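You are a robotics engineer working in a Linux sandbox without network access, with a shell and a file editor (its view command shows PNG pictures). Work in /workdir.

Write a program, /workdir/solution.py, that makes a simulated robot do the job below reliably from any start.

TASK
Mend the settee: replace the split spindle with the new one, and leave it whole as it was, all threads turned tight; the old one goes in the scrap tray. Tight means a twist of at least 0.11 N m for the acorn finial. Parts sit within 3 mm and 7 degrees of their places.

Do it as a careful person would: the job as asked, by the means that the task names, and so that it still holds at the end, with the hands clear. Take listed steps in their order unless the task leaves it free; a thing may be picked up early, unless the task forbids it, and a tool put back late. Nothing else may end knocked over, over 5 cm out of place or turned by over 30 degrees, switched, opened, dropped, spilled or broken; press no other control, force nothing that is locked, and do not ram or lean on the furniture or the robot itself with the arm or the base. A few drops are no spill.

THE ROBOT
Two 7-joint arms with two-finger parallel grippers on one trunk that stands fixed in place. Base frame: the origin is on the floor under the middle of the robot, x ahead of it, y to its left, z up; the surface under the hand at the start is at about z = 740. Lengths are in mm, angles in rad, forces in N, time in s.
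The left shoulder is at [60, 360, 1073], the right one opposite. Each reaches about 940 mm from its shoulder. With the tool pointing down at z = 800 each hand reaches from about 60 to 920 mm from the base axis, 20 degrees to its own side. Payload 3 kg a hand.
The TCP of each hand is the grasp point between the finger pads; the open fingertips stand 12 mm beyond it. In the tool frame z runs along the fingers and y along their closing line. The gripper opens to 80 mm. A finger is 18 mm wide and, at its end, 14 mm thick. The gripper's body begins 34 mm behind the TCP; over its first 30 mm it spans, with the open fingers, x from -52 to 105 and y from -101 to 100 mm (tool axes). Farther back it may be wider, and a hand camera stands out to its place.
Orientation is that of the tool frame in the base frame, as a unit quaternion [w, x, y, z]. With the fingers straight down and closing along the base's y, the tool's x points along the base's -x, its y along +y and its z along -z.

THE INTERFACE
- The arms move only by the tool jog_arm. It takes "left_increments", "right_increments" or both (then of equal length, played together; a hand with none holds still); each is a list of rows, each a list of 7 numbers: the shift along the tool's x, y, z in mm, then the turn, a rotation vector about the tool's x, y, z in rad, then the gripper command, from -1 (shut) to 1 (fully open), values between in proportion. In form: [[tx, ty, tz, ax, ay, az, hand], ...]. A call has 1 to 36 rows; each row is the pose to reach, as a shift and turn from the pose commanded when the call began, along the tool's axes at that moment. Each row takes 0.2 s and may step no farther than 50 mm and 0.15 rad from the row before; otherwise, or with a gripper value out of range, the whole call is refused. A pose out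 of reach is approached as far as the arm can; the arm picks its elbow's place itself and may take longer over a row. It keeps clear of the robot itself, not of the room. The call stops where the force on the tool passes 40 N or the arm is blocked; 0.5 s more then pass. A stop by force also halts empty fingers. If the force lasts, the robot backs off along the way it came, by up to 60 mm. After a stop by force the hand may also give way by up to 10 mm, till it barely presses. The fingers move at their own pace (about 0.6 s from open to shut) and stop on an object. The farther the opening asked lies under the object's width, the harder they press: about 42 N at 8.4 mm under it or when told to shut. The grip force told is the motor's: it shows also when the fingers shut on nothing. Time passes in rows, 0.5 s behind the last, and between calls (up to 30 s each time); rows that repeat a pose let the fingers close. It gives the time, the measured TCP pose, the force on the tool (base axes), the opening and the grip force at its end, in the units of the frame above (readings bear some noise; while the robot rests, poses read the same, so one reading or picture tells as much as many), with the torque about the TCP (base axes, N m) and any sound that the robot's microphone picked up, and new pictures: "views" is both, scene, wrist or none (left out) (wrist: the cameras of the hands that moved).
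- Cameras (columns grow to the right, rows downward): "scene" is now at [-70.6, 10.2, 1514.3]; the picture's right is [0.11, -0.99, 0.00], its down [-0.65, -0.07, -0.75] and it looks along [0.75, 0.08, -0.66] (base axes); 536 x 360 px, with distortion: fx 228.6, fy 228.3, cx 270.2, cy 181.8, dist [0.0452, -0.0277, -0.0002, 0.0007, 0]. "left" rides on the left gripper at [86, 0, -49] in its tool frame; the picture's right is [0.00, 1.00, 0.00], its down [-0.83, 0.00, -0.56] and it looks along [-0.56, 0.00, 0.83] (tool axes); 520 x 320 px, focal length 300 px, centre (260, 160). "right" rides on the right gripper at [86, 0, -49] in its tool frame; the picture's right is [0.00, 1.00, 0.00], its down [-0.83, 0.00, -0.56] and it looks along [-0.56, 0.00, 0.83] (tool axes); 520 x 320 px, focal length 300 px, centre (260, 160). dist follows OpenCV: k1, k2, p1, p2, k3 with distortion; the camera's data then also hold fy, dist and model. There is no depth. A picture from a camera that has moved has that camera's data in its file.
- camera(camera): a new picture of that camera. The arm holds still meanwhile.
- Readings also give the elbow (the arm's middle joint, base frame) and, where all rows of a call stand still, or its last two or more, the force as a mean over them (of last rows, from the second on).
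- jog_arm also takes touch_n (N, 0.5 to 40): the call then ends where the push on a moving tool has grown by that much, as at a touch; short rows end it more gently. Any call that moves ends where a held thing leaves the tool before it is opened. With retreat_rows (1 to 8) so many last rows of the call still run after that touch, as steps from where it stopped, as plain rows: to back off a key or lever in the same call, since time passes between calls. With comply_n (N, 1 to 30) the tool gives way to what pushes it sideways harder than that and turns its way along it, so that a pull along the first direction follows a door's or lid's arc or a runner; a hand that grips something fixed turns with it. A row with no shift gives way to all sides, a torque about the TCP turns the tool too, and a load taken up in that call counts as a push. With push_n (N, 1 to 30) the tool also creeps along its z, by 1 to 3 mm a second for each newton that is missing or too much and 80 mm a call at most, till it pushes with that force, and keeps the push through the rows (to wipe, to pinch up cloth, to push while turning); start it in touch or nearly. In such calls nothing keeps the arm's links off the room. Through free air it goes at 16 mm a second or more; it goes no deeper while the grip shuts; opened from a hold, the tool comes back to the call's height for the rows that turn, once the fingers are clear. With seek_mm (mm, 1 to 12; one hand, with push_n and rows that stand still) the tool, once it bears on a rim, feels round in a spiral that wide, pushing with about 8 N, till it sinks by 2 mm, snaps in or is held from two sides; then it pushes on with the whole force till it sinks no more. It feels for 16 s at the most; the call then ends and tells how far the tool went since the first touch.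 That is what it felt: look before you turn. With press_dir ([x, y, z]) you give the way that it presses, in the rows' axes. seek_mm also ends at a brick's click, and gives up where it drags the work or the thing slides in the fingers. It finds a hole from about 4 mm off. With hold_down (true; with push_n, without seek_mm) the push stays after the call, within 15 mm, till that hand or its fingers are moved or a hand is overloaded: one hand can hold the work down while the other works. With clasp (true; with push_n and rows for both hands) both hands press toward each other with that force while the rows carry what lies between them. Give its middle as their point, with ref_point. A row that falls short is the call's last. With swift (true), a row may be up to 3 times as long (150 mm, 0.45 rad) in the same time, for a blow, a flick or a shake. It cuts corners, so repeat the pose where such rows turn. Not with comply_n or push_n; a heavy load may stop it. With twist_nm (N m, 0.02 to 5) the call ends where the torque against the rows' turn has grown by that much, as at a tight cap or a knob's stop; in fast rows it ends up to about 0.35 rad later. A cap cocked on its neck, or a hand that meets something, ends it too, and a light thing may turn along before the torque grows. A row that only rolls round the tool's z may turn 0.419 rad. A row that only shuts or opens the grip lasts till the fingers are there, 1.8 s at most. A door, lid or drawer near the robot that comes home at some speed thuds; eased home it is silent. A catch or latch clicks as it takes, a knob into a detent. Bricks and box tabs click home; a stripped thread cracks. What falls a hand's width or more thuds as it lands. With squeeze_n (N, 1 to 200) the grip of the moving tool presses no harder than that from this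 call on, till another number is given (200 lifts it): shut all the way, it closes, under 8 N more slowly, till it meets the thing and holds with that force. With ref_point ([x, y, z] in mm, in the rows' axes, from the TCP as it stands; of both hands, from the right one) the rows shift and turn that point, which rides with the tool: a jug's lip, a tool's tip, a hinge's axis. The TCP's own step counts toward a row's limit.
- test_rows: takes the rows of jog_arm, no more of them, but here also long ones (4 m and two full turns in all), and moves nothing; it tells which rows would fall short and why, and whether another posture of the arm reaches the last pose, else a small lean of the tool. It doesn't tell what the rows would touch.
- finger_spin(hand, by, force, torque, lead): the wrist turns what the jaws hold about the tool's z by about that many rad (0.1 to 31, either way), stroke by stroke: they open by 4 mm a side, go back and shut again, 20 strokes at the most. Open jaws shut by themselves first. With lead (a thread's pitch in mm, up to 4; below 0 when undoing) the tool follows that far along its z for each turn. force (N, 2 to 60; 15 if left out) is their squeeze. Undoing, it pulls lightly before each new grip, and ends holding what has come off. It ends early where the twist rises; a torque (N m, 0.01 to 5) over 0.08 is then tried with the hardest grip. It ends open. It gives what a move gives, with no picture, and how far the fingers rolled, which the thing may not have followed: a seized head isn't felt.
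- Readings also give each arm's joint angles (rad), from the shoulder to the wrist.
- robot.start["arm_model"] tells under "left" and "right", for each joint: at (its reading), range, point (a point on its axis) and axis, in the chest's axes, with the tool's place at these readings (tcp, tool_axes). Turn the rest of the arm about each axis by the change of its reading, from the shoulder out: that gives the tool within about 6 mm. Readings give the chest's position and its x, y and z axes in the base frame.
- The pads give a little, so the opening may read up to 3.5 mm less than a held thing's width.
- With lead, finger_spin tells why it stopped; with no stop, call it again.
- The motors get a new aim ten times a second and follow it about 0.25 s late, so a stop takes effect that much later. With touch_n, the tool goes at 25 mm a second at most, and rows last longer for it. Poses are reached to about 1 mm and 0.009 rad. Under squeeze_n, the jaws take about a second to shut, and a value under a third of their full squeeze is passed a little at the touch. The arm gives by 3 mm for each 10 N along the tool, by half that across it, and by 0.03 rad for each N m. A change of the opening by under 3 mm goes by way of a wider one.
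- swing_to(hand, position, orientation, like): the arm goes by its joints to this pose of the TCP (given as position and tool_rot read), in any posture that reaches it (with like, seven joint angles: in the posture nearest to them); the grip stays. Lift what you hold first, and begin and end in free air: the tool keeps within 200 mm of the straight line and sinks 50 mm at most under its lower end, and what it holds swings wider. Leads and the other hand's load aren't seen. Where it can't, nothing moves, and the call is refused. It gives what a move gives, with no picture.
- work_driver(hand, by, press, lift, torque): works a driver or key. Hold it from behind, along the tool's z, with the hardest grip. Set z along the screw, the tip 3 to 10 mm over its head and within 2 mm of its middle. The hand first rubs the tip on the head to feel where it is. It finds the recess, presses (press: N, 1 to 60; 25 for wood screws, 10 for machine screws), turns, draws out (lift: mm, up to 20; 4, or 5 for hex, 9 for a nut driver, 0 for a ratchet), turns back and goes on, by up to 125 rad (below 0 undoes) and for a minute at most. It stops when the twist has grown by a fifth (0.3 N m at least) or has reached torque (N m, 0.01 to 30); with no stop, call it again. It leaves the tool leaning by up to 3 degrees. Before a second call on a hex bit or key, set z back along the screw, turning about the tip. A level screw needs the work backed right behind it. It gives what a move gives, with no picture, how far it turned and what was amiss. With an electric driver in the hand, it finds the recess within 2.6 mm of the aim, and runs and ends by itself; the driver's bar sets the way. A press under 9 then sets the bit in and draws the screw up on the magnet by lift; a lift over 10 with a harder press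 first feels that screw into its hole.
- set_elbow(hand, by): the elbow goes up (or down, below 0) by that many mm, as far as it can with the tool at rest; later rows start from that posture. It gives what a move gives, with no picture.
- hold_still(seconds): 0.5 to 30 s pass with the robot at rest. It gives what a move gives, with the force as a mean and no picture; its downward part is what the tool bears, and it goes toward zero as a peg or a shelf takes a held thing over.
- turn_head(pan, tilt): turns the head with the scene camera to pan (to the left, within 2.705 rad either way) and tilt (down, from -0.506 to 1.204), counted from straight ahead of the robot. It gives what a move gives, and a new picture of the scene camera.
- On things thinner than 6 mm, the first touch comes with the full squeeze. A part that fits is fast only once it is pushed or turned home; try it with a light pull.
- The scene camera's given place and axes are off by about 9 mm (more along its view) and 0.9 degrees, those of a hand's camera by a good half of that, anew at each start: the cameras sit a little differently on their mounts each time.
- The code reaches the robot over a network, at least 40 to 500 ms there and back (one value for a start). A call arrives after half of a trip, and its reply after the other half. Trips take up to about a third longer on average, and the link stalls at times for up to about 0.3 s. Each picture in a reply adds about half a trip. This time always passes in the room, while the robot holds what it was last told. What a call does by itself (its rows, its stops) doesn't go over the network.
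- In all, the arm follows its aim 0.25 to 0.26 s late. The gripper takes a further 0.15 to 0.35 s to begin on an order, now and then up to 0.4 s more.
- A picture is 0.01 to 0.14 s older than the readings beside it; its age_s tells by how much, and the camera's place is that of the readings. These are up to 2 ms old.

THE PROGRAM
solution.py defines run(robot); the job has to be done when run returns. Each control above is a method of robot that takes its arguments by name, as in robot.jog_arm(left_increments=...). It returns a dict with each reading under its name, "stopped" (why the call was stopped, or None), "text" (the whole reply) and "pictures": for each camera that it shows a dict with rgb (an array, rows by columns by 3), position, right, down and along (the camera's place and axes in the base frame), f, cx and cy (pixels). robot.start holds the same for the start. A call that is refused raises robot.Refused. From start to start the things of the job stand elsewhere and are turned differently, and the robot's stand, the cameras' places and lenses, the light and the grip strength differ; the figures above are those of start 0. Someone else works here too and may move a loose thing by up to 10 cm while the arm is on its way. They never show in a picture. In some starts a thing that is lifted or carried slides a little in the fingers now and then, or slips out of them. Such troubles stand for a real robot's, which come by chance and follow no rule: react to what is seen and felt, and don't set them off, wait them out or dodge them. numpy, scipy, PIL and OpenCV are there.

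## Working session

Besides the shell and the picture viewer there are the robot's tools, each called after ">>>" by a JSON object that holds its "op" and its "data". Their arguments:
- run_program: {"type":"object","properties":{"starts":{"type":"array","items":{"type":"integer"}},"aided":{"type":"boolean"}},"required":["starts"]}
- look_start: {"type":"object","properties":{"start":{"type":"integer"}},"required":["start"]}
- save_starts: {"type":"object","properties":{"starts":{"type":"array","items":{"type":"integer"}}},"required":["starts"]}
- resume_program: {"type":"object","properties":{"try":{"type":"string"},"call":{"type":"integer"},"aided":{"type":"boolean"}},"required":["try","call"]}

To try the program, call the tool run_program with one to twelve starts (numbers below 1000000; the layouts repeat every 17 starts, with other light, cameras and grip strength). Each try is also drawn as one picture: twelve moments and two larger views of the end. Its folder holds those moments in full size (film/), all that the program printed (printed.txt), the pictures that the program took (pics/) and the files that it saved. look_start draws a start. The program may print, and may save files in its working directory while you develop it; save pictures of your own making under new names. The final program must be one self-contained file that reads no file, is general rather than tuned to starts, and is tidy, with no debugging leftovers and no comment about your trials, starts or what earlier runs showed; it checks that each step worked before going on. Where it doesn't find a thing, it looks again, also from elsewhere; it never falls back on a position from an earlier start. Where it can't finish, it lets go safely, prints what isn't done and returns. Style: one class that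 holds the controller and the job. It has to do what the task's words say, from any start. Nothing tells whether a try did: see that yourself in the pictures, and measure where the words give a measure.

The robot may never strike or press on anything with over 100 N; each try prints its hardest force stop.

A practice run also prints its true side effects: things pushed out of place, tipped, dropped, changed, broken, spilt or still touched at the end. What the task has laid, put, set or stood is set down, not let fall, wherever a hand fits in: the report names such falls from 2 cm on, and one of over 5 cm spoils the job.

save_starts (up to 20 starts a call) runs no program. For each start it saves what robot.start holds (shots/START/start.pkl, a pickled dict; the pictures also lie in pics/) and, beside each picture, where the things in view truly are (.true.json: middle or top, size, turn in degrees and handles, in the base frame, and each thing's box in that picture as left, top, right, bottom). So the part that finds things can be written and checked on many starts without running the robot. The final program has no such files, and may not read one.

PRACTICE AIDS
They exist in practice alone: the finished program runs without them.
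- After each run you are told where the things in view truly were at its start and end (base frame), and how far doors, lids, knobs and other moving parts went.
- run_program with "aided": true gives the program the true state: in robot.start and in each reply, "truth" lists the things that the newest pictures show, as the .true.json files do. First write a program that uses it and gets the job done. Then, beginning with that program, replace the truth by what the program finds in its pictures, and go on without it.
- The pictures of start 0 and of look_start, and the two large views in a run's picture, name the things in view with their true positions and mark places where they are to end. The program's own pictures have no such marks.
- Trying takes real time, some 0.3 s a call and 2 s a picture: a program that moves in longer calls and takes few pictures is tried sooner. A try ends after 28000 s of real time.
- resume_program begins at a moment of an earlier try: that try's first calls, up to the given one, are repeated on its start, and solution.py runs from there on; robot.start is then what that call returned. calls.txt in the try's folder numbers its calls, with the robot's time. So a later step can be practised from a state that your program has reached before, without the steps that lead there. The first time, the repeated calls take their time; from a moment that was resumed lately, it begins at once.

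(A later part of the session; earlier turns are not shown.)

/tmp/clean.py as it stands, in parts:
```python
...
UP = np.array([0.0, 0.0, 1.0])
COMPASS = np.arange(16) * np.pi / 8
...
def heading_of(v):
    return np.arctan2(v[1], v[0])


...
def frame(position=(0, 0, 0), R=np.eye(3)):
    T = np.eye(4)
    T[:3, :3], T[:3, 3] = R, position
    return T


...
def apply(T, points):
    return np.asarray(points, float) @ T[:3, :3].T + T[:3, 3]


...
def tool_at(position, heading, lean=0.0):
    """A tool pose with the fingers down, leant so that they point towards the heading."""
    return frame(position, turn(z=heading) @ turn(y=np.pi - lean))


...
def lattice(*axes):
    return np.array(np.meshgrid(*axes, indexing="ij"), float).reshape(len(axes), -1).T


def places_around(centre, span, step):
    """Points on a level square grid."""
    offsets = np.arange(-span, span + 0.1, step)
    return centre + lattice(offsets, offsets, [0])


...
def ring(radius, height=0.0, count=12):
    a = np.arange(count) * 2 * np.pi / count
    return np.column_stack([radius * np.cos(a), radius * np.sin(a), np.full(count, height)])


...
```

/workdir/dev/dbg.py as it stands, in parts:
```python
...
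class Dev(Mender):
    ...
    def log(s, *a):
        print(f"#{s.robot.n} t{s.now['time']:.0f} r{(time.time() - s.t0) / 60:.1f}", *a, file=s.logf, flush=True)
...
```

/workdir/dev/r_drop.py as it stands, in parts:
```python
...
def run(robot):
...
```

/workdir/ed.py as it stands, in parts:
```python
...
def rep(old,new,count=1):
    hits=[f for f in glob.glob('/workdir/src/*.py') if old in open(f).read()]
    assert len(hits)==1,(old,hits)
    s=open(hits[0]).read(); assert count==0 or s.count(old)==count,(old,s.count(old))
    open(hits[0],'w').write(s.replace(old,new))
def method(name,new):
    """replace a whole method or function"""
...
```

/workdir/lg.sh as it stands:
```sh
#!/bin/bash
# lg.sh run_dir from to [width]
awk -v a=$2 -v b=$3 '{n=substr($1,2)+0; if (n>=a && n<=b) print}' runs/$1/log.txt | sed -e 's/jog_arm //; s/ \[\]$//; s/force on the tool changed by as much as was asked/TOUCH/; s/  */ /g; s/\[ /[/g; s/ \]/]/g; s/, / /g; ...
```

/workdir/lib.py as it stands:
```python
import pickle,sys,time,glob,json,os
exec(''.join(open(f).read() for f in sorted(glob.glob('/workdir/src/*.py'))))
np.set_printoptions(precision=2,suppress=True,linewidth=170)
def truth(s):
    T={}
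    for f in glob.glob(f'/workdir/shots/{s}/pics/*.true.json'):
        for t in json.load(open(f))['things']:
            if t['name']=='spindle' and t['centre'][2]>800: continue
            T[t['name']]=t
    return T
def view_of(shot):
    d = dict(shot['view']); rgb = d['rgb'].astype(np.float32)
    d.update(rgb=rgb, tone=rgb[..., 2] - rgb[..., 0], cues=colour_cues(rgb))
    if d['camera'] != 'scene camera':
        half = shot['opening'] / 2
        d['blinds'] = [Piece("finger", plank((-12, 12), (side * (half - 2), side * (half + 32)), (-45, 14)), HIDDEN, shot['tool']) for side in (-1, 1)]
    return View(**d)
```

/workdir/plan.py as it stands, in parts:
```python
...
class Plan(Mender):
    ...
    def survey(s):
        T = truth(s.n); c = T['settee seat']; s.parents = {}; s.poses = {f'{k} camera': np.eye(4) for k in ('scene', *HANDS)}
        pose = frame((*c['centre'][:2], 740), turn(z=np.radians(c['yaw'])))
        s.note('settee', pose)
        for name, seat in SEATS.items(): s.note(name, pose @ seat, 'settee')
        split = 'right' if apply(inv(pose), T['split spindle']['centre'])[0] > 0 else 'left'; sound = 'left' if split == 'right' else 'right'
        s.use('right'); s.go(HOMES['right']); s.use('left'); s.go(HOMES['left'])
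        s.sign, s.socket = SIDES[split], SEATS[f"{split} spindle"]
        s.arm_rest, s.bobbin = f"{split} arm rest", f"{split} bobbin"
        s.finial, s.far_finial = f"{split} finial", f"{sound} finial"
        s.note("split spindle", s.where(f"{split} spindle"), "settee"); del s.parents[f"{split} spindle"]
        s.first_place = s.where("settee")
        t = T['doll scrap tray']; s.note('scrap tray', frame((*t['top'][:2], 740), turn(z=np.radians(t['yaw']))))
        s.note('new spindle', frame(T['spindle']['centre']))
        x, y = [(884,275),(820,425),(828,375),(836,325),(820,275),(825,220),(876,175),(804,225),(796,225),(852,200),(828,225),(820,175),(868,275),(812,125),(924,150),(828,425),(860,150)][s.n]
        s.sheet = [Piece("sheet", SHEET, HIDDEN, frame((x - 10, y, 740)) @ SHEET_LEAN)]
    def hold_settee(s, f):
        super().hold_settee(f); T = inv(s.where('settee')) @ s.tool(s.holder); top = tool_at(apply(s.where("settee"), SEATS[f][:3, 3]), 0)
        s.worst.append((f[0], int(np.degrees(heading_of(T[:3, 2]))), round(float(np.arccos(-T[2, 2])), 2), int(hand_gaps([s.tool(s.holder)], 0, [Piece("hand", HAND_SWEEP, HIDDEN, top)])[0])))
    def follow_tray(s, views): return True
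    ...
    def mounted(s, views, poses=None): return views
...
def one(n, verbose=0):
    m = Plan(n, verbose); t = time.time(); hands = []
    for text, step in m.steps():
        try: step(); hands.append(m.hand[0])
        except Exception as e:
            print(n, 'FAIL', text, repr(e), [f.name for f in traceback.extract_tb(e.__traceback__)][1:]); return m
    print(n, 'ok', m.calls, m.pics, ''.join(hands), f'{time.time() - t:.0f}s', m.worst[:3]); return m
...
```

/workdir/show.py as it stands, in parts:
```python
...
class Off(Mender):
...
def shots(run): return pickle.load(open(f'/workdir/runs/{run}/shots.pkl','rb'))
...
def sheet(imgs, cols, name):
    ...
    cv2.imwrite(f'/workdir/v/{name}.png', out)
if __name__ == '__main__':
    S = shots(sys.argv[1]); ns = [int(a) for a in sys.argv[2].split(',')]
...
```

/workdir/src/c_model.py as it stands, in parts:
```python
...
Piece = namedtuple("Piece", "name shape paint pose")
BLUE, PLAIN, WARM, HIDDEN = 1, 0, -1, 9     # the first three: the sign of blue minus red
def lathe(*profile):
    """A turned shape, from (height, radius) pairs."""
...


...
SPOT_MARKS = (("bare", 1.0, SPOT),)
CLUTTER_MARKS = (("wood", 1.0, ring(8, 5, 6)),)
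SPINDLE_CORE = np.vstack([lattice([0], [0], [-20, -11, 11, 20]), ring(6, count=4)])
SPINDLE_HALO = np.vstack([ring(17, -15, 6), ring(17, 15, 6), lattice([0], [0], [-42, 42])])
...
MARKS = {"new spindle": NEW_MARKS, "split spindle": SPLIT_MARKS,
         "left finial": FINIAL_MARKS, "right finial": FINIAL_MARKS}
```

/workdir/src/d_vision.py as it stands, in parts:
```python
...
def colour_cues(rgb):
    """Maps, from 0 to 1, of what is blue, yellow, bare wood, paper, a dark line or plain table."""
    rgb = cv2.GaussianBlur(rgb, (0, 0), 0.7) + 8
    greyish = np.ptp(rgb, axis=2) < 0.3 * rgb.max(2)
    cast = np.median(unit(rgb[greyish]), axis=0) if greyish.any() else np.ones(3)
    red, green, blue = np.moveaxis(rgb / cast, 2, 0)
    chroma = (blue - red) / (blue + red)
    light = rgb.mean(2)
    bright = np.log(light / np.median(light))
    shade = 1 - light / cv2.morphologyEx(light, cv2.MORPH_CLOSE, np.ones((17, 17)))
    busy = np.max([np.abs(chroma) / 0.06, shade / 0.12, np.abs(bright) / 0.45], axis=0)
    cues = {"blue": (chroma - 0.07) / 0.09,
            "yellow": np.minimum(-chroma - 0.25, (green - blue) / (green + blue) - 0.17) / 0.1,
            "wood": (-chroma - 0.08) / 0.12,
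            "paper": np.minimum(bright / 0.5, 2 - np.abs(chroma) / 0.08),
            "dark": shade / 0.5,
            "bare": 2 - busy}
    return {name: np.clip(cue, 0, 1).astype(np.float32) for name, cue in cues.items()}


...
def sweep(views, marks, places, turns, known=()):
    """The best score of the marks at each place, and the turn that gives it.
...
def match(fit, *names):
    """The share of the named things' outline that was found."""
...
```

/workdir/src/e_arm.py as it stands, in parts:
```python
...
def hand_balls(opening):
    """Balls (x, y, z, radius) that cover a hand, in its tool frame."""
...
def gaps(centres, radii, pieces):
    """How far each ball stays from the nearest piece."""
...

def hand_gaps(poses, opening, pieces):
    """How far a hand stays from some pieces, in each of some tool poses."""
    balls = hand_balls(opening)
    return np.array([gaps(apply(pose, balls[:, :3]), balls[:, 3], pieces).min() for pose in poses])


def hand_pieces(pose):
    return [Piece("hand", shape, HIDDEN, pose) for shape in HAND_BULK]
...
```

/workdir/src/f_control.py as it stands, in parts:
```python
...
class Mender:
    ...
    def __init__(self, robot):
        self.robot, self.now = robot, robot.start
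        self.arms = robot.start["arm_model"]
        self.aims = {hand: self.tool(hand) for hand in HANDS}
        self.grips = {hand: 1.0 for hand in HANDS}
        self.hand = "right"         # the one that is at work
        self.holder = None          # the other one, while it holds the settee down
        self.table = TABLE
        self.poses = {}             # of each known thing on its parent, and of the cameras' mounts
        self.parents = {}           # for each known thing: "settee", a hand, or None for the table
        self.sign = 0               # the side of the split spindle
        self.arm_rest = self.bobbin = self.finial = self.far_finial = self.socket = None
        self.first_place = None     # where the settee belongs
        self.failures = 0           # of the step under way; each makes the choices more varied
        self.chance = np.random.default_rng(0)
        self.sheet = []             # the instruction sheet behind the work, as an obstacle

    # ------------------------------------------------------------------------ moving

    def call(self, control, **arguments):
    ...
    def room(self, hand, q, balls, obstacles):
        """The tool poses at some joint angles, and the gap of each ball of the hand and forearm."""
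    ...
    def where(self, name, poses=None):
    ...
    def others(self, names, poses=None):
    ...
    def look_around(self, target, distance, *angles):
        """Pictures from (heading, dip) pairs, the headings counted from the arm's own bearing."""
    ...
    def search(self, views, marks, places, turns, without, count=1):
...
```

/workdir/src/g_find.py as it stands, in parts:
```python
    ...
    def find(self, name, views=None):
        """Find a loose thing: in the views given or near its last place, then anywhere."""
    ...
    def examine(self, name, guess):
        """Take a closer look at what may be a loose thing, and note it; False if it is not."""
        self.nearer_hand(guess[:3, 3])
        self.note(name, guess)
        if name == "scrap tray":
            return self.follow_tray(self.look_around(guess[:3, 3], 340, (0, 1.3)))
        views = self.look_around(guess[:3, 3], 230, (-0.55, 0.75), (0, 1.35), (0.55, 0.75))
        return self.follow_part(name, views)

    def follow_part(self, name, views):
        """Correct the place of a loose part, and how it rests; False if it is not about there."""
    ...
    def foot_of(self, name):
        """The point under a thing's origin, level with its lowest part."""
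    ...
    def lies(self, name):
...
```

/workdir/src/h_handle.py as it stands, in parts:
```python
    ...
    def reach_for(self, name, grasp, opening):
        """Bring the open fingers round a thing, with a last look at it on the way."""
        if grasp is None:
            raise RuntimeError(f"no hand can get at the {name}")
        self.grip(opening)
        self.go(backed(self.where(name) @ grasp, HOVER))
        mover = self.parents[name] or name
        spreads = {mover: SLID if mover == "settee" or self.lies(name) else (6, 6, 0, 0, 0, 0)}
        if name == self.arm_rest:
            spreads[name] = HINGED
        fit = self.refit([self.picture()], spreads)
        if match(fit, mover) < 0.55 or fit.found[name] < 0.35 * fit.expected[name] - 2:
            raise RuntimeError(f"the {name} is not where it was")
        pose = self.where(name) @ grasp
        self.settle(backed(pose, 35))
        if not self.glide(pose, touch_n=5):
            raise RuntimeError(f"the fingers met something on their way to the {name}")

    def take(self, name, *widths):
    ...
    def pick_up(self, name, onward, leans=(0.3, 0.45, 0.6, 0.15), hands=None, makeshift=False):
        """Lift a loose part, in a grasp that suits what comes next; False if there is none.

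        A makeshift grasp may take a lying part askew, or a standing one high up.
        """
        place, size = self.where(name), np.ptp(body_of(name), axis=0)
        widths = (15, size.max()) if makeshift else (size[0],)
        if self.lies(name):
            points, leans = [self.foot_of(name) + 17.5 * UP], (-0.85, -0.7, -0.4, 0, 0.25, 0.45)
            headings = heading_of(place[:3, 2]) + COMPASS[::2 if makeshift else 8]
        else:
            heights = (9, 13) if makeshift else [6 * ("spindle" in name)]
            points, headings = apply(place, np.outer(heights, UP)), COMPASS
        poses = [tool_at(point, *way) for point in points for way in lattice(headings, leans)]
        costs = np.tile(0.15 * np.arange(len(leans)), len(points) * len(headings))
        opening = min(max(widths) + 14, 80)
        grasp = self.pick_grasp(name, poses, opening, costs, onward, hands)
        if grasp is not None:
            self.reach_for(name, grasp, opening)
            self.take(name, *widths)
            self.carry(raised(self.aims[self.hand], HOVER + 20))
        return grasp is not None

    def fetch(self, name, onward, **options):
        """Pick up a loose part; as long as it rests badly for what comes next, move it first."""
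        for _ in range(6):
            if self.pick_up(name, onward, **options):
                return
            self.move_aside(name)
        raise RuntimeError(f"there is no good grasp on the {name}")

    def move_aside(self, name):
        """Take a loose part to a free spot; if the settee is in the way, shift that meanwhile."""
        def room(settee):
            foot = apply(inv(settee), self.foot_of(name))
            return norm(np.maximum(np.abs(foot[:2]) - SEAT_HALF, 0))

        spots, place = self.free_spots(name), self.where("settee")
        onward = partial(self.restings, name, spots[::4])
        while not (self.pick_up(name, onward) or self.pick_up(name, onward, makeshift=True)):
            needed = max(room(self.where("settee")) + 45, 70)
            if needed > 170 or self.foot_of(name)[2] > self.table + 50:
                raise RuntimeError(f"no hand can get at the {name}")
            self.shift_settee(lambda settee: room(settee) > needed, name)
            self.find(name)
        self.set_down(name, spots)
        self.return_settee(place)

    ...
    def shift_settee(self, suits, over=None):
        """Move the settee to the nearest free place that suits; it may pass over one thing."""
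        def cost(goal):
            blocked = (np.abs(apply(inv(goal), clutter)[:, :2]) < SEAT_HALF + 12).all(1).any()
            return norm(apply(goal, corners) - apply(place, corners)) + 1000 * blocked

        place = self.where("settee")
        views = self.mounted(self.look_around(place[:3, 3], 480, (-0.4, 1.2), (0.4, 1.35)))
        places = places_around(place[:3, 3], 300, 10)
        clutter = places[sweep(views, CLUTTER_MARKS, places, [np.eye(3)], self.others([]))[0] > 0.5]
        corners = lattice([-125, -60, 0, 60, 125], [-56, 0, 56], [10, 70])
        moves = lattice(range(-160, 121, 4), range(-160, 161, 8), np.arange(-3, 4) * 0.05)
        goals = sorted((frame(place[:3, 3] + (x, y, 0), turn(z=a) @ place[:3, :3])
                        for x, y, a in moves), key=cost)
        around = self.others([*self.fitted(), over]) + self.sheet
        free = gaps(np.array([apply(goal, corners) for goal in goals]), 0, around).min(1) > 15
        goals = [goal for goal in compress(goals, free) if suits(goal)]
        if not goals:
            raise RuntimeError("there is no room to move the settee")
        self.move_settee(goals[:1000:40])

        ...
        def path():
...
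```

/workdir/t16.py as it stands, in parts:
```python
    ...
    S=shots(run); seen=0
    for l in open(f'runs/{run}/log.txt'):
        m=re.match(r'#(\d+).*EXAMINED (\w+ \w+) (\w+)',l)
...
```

```bash
cd /workdir; python3 show.py 034_start81 258,260,263,271 1.5 x; cp v/show.png v/a81.png; python3 show.py 034_start84 256,258,260,267 1.5 x; cp v/show.png v/a84.png
```

```text
(no output)
```

View /workdir/v/a81.png

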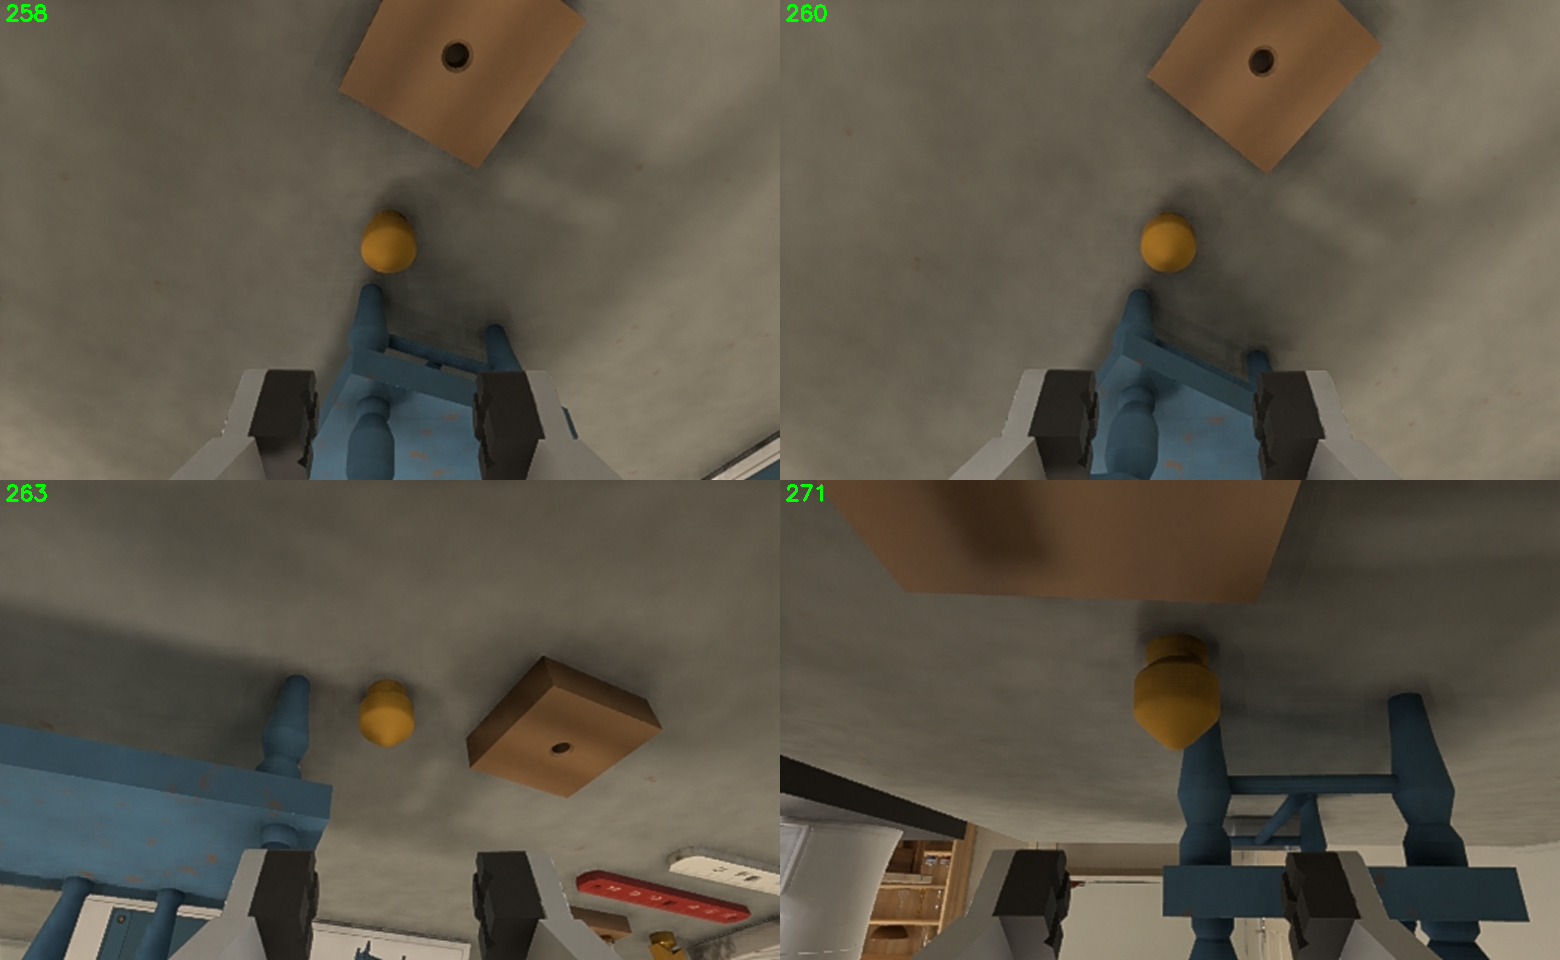

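View /workdir/v/a84.png

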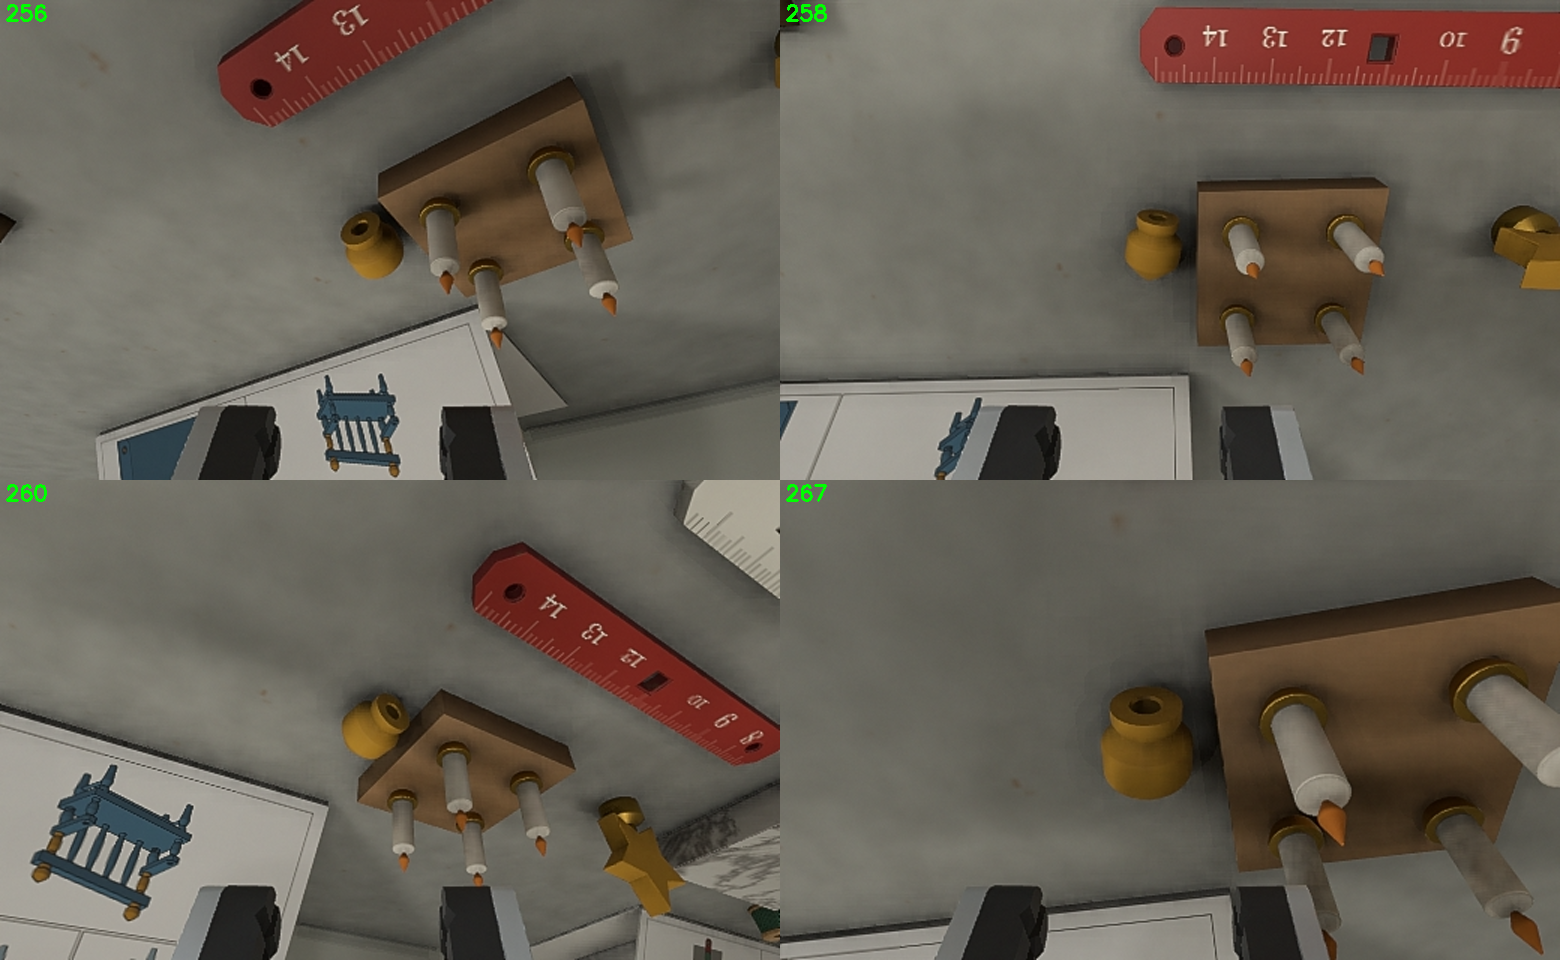

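```bash
cd /workdir; cat lib.py | tail -5; cat dev/r_drop.py; cat > t30.py <<'EOF'
from show import *
def hull(m, views, centre):
    for v in views: v.cues['busy'] = 1 - v.cues['bare']
    feet = places_around(centre, 150, 6); hs = np.arange(6, 70, 10)
    P = feet[:, None] + np.outer(hs, UP)
    sc = sweep(m.mounted(views), (("busy", 1.0, np.zeros((1, 3))),), P.reshape(-1, 3), [np.eye(3)], m.others([]))[0].reshape(len(feet), -1)
    occ = np.cumprod(sc > 0.75, axis=1) > 0
    return feet, occ, P[occ]
def case(run, ns, name, after):
    S = shots(run); sh = [min(S, key=lambda s: abs(s['n'] - n)) for n in ns]
    m = Off(min(S, key=lambda s: abs(s['n'] - after))); views = [view_of(s) for s in sh]
    t = time.time(); feet, occ, pts = hull(m, views, m.foot_of(name)); print(run, name, m.where(name)[:3, 3], len(pts), time.time() - t)
    n = int(np.sqrt(len(feet))); H = occ.sum(1).reshape(n, n)[::-1, ::-1]
    img = cv2.applyColorMap((H * 36).astype(np.uint8), cv2.COLORMAP_JET); img[H == 0] = 60
    img = cv2.resize(img, (320, 320), interpolation=cv2.INTER_NEAREST); cv2.circle(img, (160, 160), 14, (255, 255, 255), 1)
    cv2.putText(img, run[4:] + ' ' + name[:7], (3, 14), 0, 0.5, (255, 255, 255), 1)
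    return [img, cv2.cvtColor((views[1].cues['bare'] * 255).astype(np.uint8), cv2.COLOR_GRAY2BGR), sh[1]['view']['rgb'][..., ::-1]]
if __name__ == '__main__':
    imgs = case('034_start81', (258, 260, 263), 'right finial', 271) + case('034_start84', (256, 258, 260), 'right finial', 267) + case('034_start81', (33, 35, 37), 'new spindle', 40) + case('034_start81', (116, 118, 120), 'right finial', 123)
    sheet(imgs, 3, 'show')
EOF
python3 t30.py
```

```text
    d.update(rgb=rgb, tone=rgb[..., 2] - rgb[..., 0], cues=colour_cues(rgb))
    if d['camera'] != 'scene camera':
        half = shot['opening'] / 2
        d['blinds'] = [Piece("finger", plank((-12, 12), (side * (half - 2), side * (half + 32)), (-45, 14)), HIDDEN, shot['tool']) for side in (-1, 1)]
    return View(**d)
class Drop(Dev):
    done = set()
    def attempt(s, text, step):
        s.text = text; return super().attempt(text, step)
    def examine(s, name, guess):
        ok = super().examine(name, guess); T = s.where(name)
        true = [(t['name'], t['centre'], t.get('tilt')) for t in s.robot.truth or [] if 'centre' in t and name.split()[-1] in t['name'] and t['centre'][2] < 845 and np.linalg.norm(np.array(t['centre']) - T[:3, 3]) < 200]
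        s.log('EXAMINED', name, ok, T[:3, 3], 'tilt', round(float(np.degrees(np.arccos(np.clip(T[2, 2], -1, 1))))), 'local', apply(inv(s.where('settee')), T[:3, 3]), true)
        return ok
    def go(s, goal):
        held = s.held()
        if held and s.text not in s.done and any(k in s.text for k in DROPS) and not s.failures:
            s.done.add(s.text); rng = np.random.default_rng(int(abs(s.robot.start['pictures']['scene']['position'][0]) * 1000 + abs(s.robot.start['pictures']['scene']['position'][1]) * 100) + len(s.done) + SALT)
            legs = s.route(goal); qs = [np.array(s.now[s.hand + '_joint angles'])] + [q for q, _ in legs]
            k = rng.integers(len(legs)); f = rng.uniform(0.05, 0.8)
            way = np.linspace(qs[k], qs[k + 1], 200); tools = s.chest() @ forward(s.arms[s.hand], way)[2]
            for q, pose in legs[:k] + [(way[int(f * 200)], tools[int(f * 200)])]:
                x, y, z, w = Rotation.from_matrix(pose[:3, :3]).as_quat().tolist()
                s.call("swing_to", hand=s.hand, position=pose[:3, 3].tolist(), orientation=[w, x, y, z], like=q.tolist())
            s.aims[s.hand] = s.tool(s.hand); rows = []; last = s.aims[s.hand]
            for T in tools[int(f * 200):]:
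                c = change(last, T)
                if (norm(c[:3]) > 25 or norm(c[3:]) > 0.1) and len(rows) < 4: rows.append([*change(s.aims[s.hand], T), 0.1]); last = T
            s.log('INJECT drop', held, 'from', s.tool(s.hand)[:3, 3], 'local', apply(inv(s.where('settee')), s.tool(s.hand)[:3, 3]), len(rows))
            s.play(rows + [rows[-1] if rows else [0] * 6 + [0.1]] * 2); s.grip(0)
            raise RuntimeError('injected drop')
        super().go(goal)
SALT = 0
def run(robot):
    m = Drop(robot)
    global ATTEMPTS
    if TRIES: ATTEMPTS = TRIES
    try:
        if RESUME: m.load(RESUME)
        steps = m.steps()[FIRST:LAST]; m.steps = lambda: steps
        if LAST < 12:
            for st in steps:
                if not m.attempt(*st): break
        else: m.mend()
    except Exception: print(traceback.format_exc()[-900:]); m.log(traceback.format_exc()[-300:])
    m.finish()
034_start81 right finial [487.49  94.3  759.28] 603 0.02071237564086914
034_start84 right finial [773.   341.42 752.3 ] 1025 0.019449949264526367
034_start81 new spindle [521.07 210.71 774.53] 800 0.02086496353149414
034_start81 right finial [410.11  81.73 757.89] 695 0.014700889587402344
```

View /workdir/v/show.png

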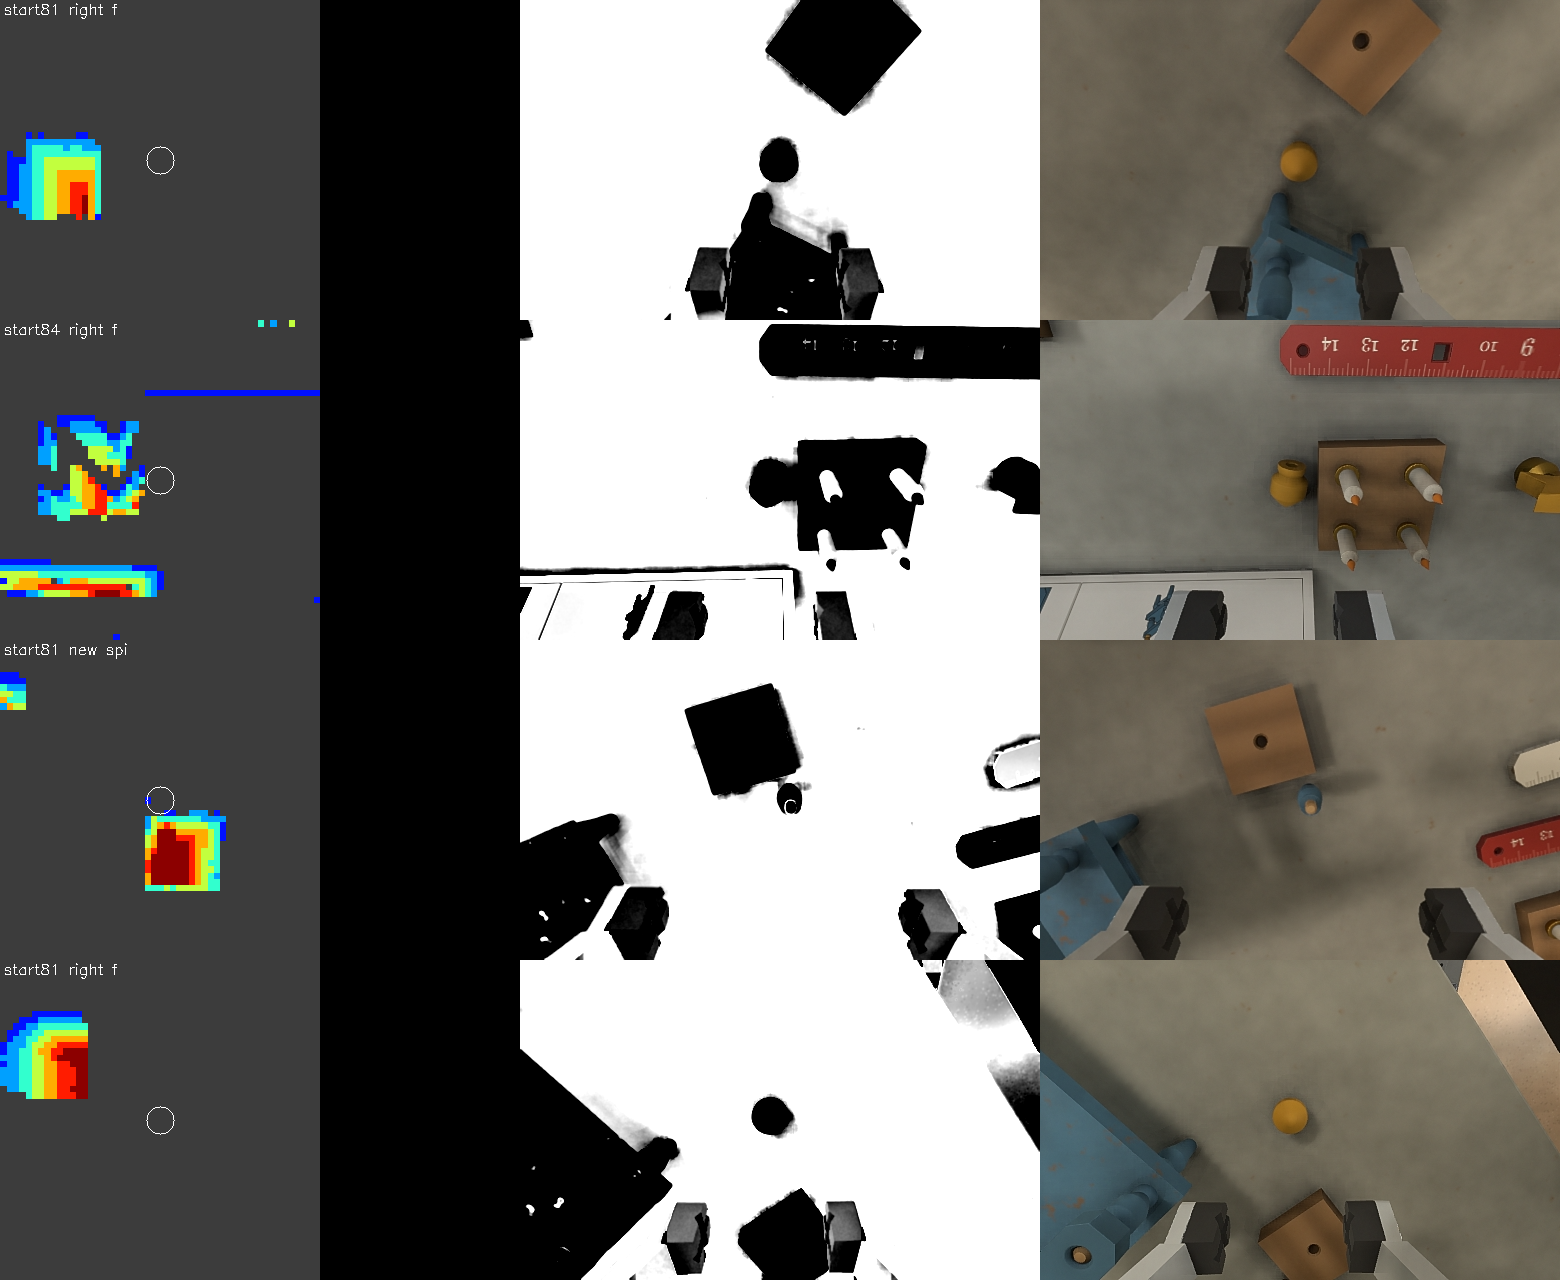

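```bash
cd /workdir; cat > e41.py <<'EOF'
from ed import *
rep('''            "bare": 2 - busy}''', '''            "bare": 2 - busy,
            "busy": busy - 1}''')
rep('''"""Maps, from 0 to 1, of what is blue, yellow, bare wood, paper, a dark line or plain table."""''',
    '''"""Maps, from 0 to 1, of blue, yellow, wood, paper, dark lines, bare table and all but that."""''')
rep('''CLUTTER_MARKS = (("wood", 1.0, ring(8, 5, 6)),)
''', '''CLUTTER_MARKS = (("busy", 1.0, ring(1, 7, 3)),)
CLUTTER_POST = lathe((0, 3), (20, 3))       # what is assumed to stand where those marks are seen
''')
method('hand_gaps', '''
def hand_gaps(poses, opening, pieces):
    """How far a hand stays from some pieces, in each of some tool poses."""
    balls = hand_balls(opening)
    centres = np.array([apply(pose, balls[:, :3]) for pose in poses])
    return gaps(centres, balls[:, 3], pieces).min(1)
''')
rep('''        self.sheet = []             # the instruction sheet behind the work, as an obstacle
''', '''        self.sheet = []             # the instruction sheet behind the work, as an obstacle
        self.clutter = {}           # for each loose part, the places of unknown things near it
        self.bumps = []             # grasps on the way to which the hand met something
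''')
rep('''        return self.follow_part(name, views)
''', '''        found = self.follow_part(name, views)
        self.clutter[name] = self.clutter_around(self.foot_of(name), 150, views)
        return found

    def clutter_around(self, point, span, views):
        """The places near a point where the views agree that something unknown is on the table."""
        places = places_around(np.append(point[:2], self.table), span, 6)
        scores = sweep(self.mounted(views), CLUTTER_MARKS, places, [np.eye(3)], self.others([]))[0]
        return places[scores > 0.75]
''')
rep('''            raise RuntimeError(f"the fingers met something on their way to the {name}")
''', '''            self.bumps.append(pose)
            raise RuntimeError(f"the hand met something on its way to the {name}")
''')
rep('''        costs = np.tile(0.15 * np.arange(len(leans)), len(points) * len(headings))
        opening = min(max(widths) + 14, 80)
''', '''        opening = min(max(widths) + 14, 80)
        costs = (np.tile(0.15 * np.arange(len(leans)), len(points) * len(headings))
                 + self.crowding(name, np.array(poses), opening))
''')
rep('''    def fetch(self, name, onward, **options):
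''', '''    def crowding(self, name, poses, opening):
        """Costs of grasps on a loose part, for the unknown things near it, which may be tall.

        Grasps are barred that would meet a low thing, or that close the same way as a failed one.
        """
        posts = [Piece("clutter", CLUTTER_POST, HIDDEN, frame(place))
                 for place in self.clutter.get(name, ())]
        barred, *close = (hand_gaps(frame(-more * UP) @ poses, opening, posts) < 1
                          for more in (0, 20, 40))
        for bump in self.bumps:
            barred |= ((norm(poses[:, :3, 3] - bump[:3, 3], axis=1) < 25)
                       & (np.abs(poses[:, :3, 1] @ bump[:3, 1]) > 0.95))
        return np.where(barred, np.inf, np.sum(close, axis=0))

    def fetch(self, name, onward, **options):
''')
rep('''            if needed > 170 or self.foot_of(name)[2] > self.table + 50:
                raise RuntimeError(f"no hand can get at the {name}")
            self.shift_settee(lambda settee: room(settee) > needed, name)
            self.find(name)
''', '''            if needed < 170 and self.foot_of(name)[2] < self.table + 50:
                self.shift_settee(lambda settee: room(settee) > needed, name)
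                self.find(name)
            elif name in self.clutter:
                del self.clutter[name]      # it may be flat, or a shadow; the hand will feel it
            else:
                raise RuntimeError(f"no hand can get at the {name}")
''')
rep('''        views = self.mounted(self.look_around(place[:3, 3], 480, (-0.4, 1.2), (0.4, 1.35)))
        places = places_around(place[:3, 3], 300, 10)
        clutter = places[sweep(views, CLUTTER_MARKS, places, [np.eye(3)], self.others([]))[0] > 0.5]
''', '''        views = self.look_around(place[:3, 3], 480, (-0.4, 1.2), (0.4, 1.35))
        clutter = self.clutter_around(place[:3, 3], 300, views)
''')
EOF
python3 e41.py; sed -n 70,200p plan.py; grep -l "crest rail\b" runs/034_start85/log.txt; ./lg.sh 034_start85 36 62 140
```

```text
        s.sheet = [Piece("sheet", SHEET, HIDDEN, frame((x - 10, y, 740)) @ SHEET_LEAN)]
    def hold_settee(s, f):
        super().hold_settee(f); T = inv(s.where('settee')) @ s.tool(s.holder); top = tool_at(apply(s.where("settee"), SEATS[f][:3, 3]), 0)
        s.worst.append((f[0], int(np.degrees(heading_of(T[:3, 2]))), round(float(np.arccos(-T[2, 2])), 2), int(hand_gaps([s.tool(s.holder)], 0, [Piece("hand", HAND_SWEEP, HIDDEN, top)])[0])))
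    def follow_tray(s, views): return True
    def examine(s, name, guess):
        s.nearer_hand(guess[:3, 3]); s.look_around(guess[:3, 3], 230, (-0.55, 0.75), (0, 1.35), (0.55, 0.75))
        if 'finial' in name: s.note(name, raised(guess, 740 - s.foot_of(name)[2]))
        return True
    def follow_settee(s, views, spreads=None): return True
    def mounted(s, views, poses=None): return views
    def review(s):
        r = super().review()
        st = [f.function for f in insp.stack()]
        if 'swing_arm_rest_home' in st: s.poses[s.arm_rest] = SEATS[s.arm_rest].copy()
        return r
    def choose(s, options, opening, costs=0.0, hands=None, **limits):
        k = super().choose(options, opening, costs, hands, **limits)
        st = [f.function for f in insp.stack()[1:4]]
        if s.verbose and 'look' not in st: print('   ', st[:2], s.hand, k, s.rate(s.hand, [options[k]], opening, 0.0, **limits).round(2), s.solve(s.hand, options[k])[1].min().round(2))
        return k
import lib
def fake_sweep(views, marks, places, turns, known=()):
    x, y = places[:, 0], places[:, 1]
    if marks is CLUTTER_MARKS: return 0 * x, None
    return ((x > 360) & (y > -340) & (y < 380) & (x < 800)).astype(float), None
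lib.sweep = fake_sweep
def one(n, verbose=0):
    m = Plan(n, verbose); t = time.time(); hands = []
    for text, step in m.steps():
        try: step(); hands.append(m.hand[0])
        except Exception as e:
            print(n, 'FAIL', text, repr(e), [f.name for f in traceback.extract_tb(e.__traceback__)][1:]); return m
    print(n, 'ok', m.calls, m.pics, ''.join(hands), f'{time.time() - t:.0f}s', m.worst[:3]); return m
if __name__ == '__main__':
    v = 'v' in sys.argv
    for n in [int(a) for a in sys.argv[1:] if a != 'v'] or range(17): one(n, v)
runs/034_start85/log.txt
#37 t78 r2.6 search_part 3v new spindle 1.7s [(0.85 array([638. 326. 774.]))]
#37 t78 r2.6 refit 3v 1.7s settee 0.75 | new spindle [642.4 327.5 774.4] m0.94/169
#37 t78 r2.6 ===== find the parts state saved
#37 t78 r2.6 route 2 legs 0.7s
#45 t90 r3.0 refit 1v 1.0s settee 0.96 | settee [683.4 81.5 739.6] r[0. 0. -59.1] m0.91/91
#49 t94 r3.0 left [717.1 100.9 946.5] F [-0.2 0.6 0.6] T [0.02 -0.01 -0.01] op 44.3 w-0.22 
#50 t96 r3.0 left [717.2 101.0 946.6] F [-0.9 0.3 0.3] T [0.03 0.02 0.01] op 21.7 w-0.22 
#51 t100 r3.1 left [692.7 88.3 948.7] F [1.8 0.9 -2.5] T [0.11 -0.03 -0.04] op 21.7 w-0.14 
#55 t106 r3.2 refit 1v 0.4s settee 0.96 | settee [659.9 75.8 739.6] r[0. 0. -67.5] m0.96/346
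#57 t108 r3.3 refit 2v 1.2s settee 0.93 | settee [659.8 75.7 739.6] r[0. 0. -67.5] m0.92/832 | crest rail d[0. 0. -0.1] r[-0. -0.1 -0.] m0.9
#60 t114 r3.3 refit 1v 0.4s settee 0.95 | settee [661.1 74.6 739.6] r[0. 0. -67.6] m0.93/141
```

```bash
cd /workdir; cat > t31.py <<'EOF'
from show import *
import re
runs = sorted(os.path.basename(p) for p in glob.glob('runs/03[34]_start*'))
for run in runs[int(sys.argv[1])::2]:
    S = shots(run); out = []; seen = set()
    for l in open(f'runs/{run}/log.txt'):
        k = re.match(r'#(\d+) .*search_part 3v (new spindle|\w+ finial)', l)
        if not k or k.group(1) in seen: continue
        seen.add(k.group(1)); n, name = int(k.group(1)), k.group(2); i = max(j for j, s in enumerate(S) if s['n'] <= n)
        if S[i]['view']['camera'] != S[i - 2]['view']['camera'] or i + 1 >= len(S) or name not in S[i + 1]['parents'] or S[i + 1]['parents'][name]: continue
        m = Off(S[i + 1]); m.table = m.where('settee')[2, 3]; m.bumps = []
        m.clutter = {name: m.clutter_around(m.foot_of(name), 150, [view_of(s) for s in S[i - 2:i + 1]])}
        place = m.where(name); t = time.time()
        if m.lies(name): poses = [tool_at(m.foot_of(name) + 17.5 * UP, *w) for w in lattice(heading_of(place[:3, 2]) + COMPASS[::8], (-0.85, -0.7, -0.4, 0, 0.25, 0.45))]
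        else: poses = [tool_at(apply(place, 6 * ('spindle' in name) * UP), *w) for w in lattice(COMPASS, (0.3, 0.45, 0.6, 0.15) if 'spindle' in name else [0])]
        c = m.crowding(name, np.array(poses), 33 if 'spindle' in name else 42)
        out.append(f"#{n} {name[-7:]}{'L' * int(m.lies(name))} {len(m.clutter[name])}p {dict(Counter(c.tolist()))}")
    print(run[4:], ' | '.join(out).replace('.0', ''), flush=True)
EOF
(python3 t31.py 0 & python3 t31.py 1; wait) | sort | cut -c1-330
```

```text
start69 #66 spindle 33p {0: 64} | #148  finial 0p {0: 16}
start70 #36 spindle 0p {0: 64} | #116  finial 116p {0: 16}
start71 #35 spindle 8p {2: 29, inf: 1, 1: 11, 0: 23} | #119  finial 403p {1: 13, 0: 3}
start72 #38 spindle 57p {0: 64} | #123  finial 0p {0: 16}
start73 #40 spindle 162p {0: 44, 1: 14, 2: 3, inf: 3} | #126  finial 43p {0: 16}
start74 #37 spindle 0p {0: 64} | #141  finial 98p {0: 15, 1: 1}
start75 #37 spindle 227p {1: 28, 0: 29, 2: 4, inf: 3} | #157  finial 1p {0: 16}
start76 #36 spindle 163p {0: 31, 1: 27, 2: 3, inf: 3} | #123  finial 0p {0: 16}
start77 #36 spindle 220p {0: 42, 1: 11, 2: 6, inf: 5} | #122  finial 304p {1: 9, 0: 7} | #268  finial 613p {inf: 2, 2: 2, 1: 12} | #296  finial 42p {0: 16}
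start78 #37 spindle 168p {0: 31, 1: 25, 2: 4, inf: 4} | #147  finial 0p {0: 16}
start79 #37 spindle 181p {2: 41, 0: 4, 1: 13, inf: 6} | #126  finial 115p {0: 15, 1: 1} | #204 spindleL 94p {0: 11, inf: 1} | #231 spindleL 238p {1: 1, 0: 11} | #310  finialL 5p {1: 12} | #347  finialL 3p {0: 10, 2: 1, 1: 1} | #371  finialL 0p {0: 12} | #414  finial 77p {0: 16}
start80 #35 spindle 179p {2: 52, 1: 5, inf: 3, 0: 4} | #140  finial 0p {0: 16}
start81 #37 spindle 178p {2: 60, 1: 3, inf: 1} | #120  finial 166p {1: 8, 0: 8} | #263  finial 174p {1: 12, 0: 4} | #293  finial 166p {1: 12, 0: 4} | #322  finial 154p {1: 12, 0: 4} | #352  finial 192p {1: 12, 0: 4} | #381  finial 193p {1: 12, 0: 4}
start82 #37 spindle 154p {0: 55, 1: 3, 2: 3, inf: 3} | #124  finial 184p {0: 7, 1: 9}
start83 #37 spindle 169p {0: 50, 1: 8, 2: 3, inf: 3} | #121  finial 0p {0: 16}
start84 #37 spindle 285p {0: 44, 1: 12, 2: 5, inf: 3} | #122  finial 0p {0: 16} | #260  finialL 342p {inf: 12} | #288  finialL 371p {inf: 12} | #314  finialL 367p {inf: 12} | #342  finialL 384p {inf: 12} | #371  finialL 341p {inf: 12}
start85 #37 spindle 186p {0: 6, 1: 5, 2: 51, inf: 2} | #145  finial 240p {1: 11, 0: 5}
start86 #36 spindle 33p {0: 64} | #114  finial 0p {0: 16}
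start87 #36 spindle 1p {0: 61, 1: 1, 2: 1, inf: 1} | #127  finial 57p {0: 16}
start88 #35 spindle 6p {2: 25, 1: 10, inf: 1, 0: 28} | #120  finial 376p {1: 12, 0: 4}
start89 #38 spindle 56p {0: 59, 1: 2, 2: 3} | #121  finial 0p {0: 16}
start90 #40 spindle 168p {0: 43, 1: 15, 2: 3, inf: 3} | #123  finial 406p {1: 14, 0: 2}
start91 #37 spindle 2p {0: 58, 1: 4, 2: 1, inf: 1} | #148  finial 0p {0: 16}
start92 #37 spindle 226p {1: 28, 0: 29, 2: 4, inf: 3} | #124  finial 154p {0: 16}
```

```bash
cd /workdir; cat > t32.py <<'EOF'
from show import *
import re
imgs = []
for run in sorted(os.path.basename(p) for p in glob.glob('runs/03[34]_start*')):
    L = open(f'runs/{run}/log.txt').read()
    a = int(re.search(r'#(\d+) .*===== find the parts', L).group(1)); b = int(re.search(r'#(\d+) .*===== ease', L).group(1))
    if not re.search(r'op 21\.[0-9]', L): continue
    S = [s for s in shots(run) if s['n'] > a][:2]; m = Off(S[1]); m.table = m.where('settee')[2, 3]
    views = [view_of(s) for s in S]; c = m.where('settee')[:3, 3]
    new = m.clutter_around(c, 300, views); places = places_around(c, 300, 10)
    old = places[sweep(m.mounted(views), (("wood", 1.0, ring(8, 5, 6)),), places, [np.eye(3)], m.others([]))[0] > 0.5]
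    img = np.full((320, 320, 3), 50, np.uint8); px = lambda p: (int(160 - (p[1] - c[1]) / 2), int(160 - (p[0] - c[0]) / 2))
    for p in new: cv2.circle(img, px(p), 2, (0, 0, 255), -1)
    for p in old: cv2.circle(img, px(p), 1, (0, 255, 0), -1)
    cv2.polylines(img, [np.array([px(p) for p in apply(m.where('settee'), [(-122, -56, 0), (122, -56, 0), (122, 56, 0), (-122, 56, 0)])])], True, (255, 200, 0), 1)
    cv2.putText(img, run[4:], (3, 14), 0, 0.5, (255, 255, 255), 1)
    imgs += [img, cv2.resize(S[1]['view']['rgb'][..., ::-1], (320, 197))]
sheet(imgs, 4, 'show')
EOF
python3 t32.py
```

```text
(no output)
```

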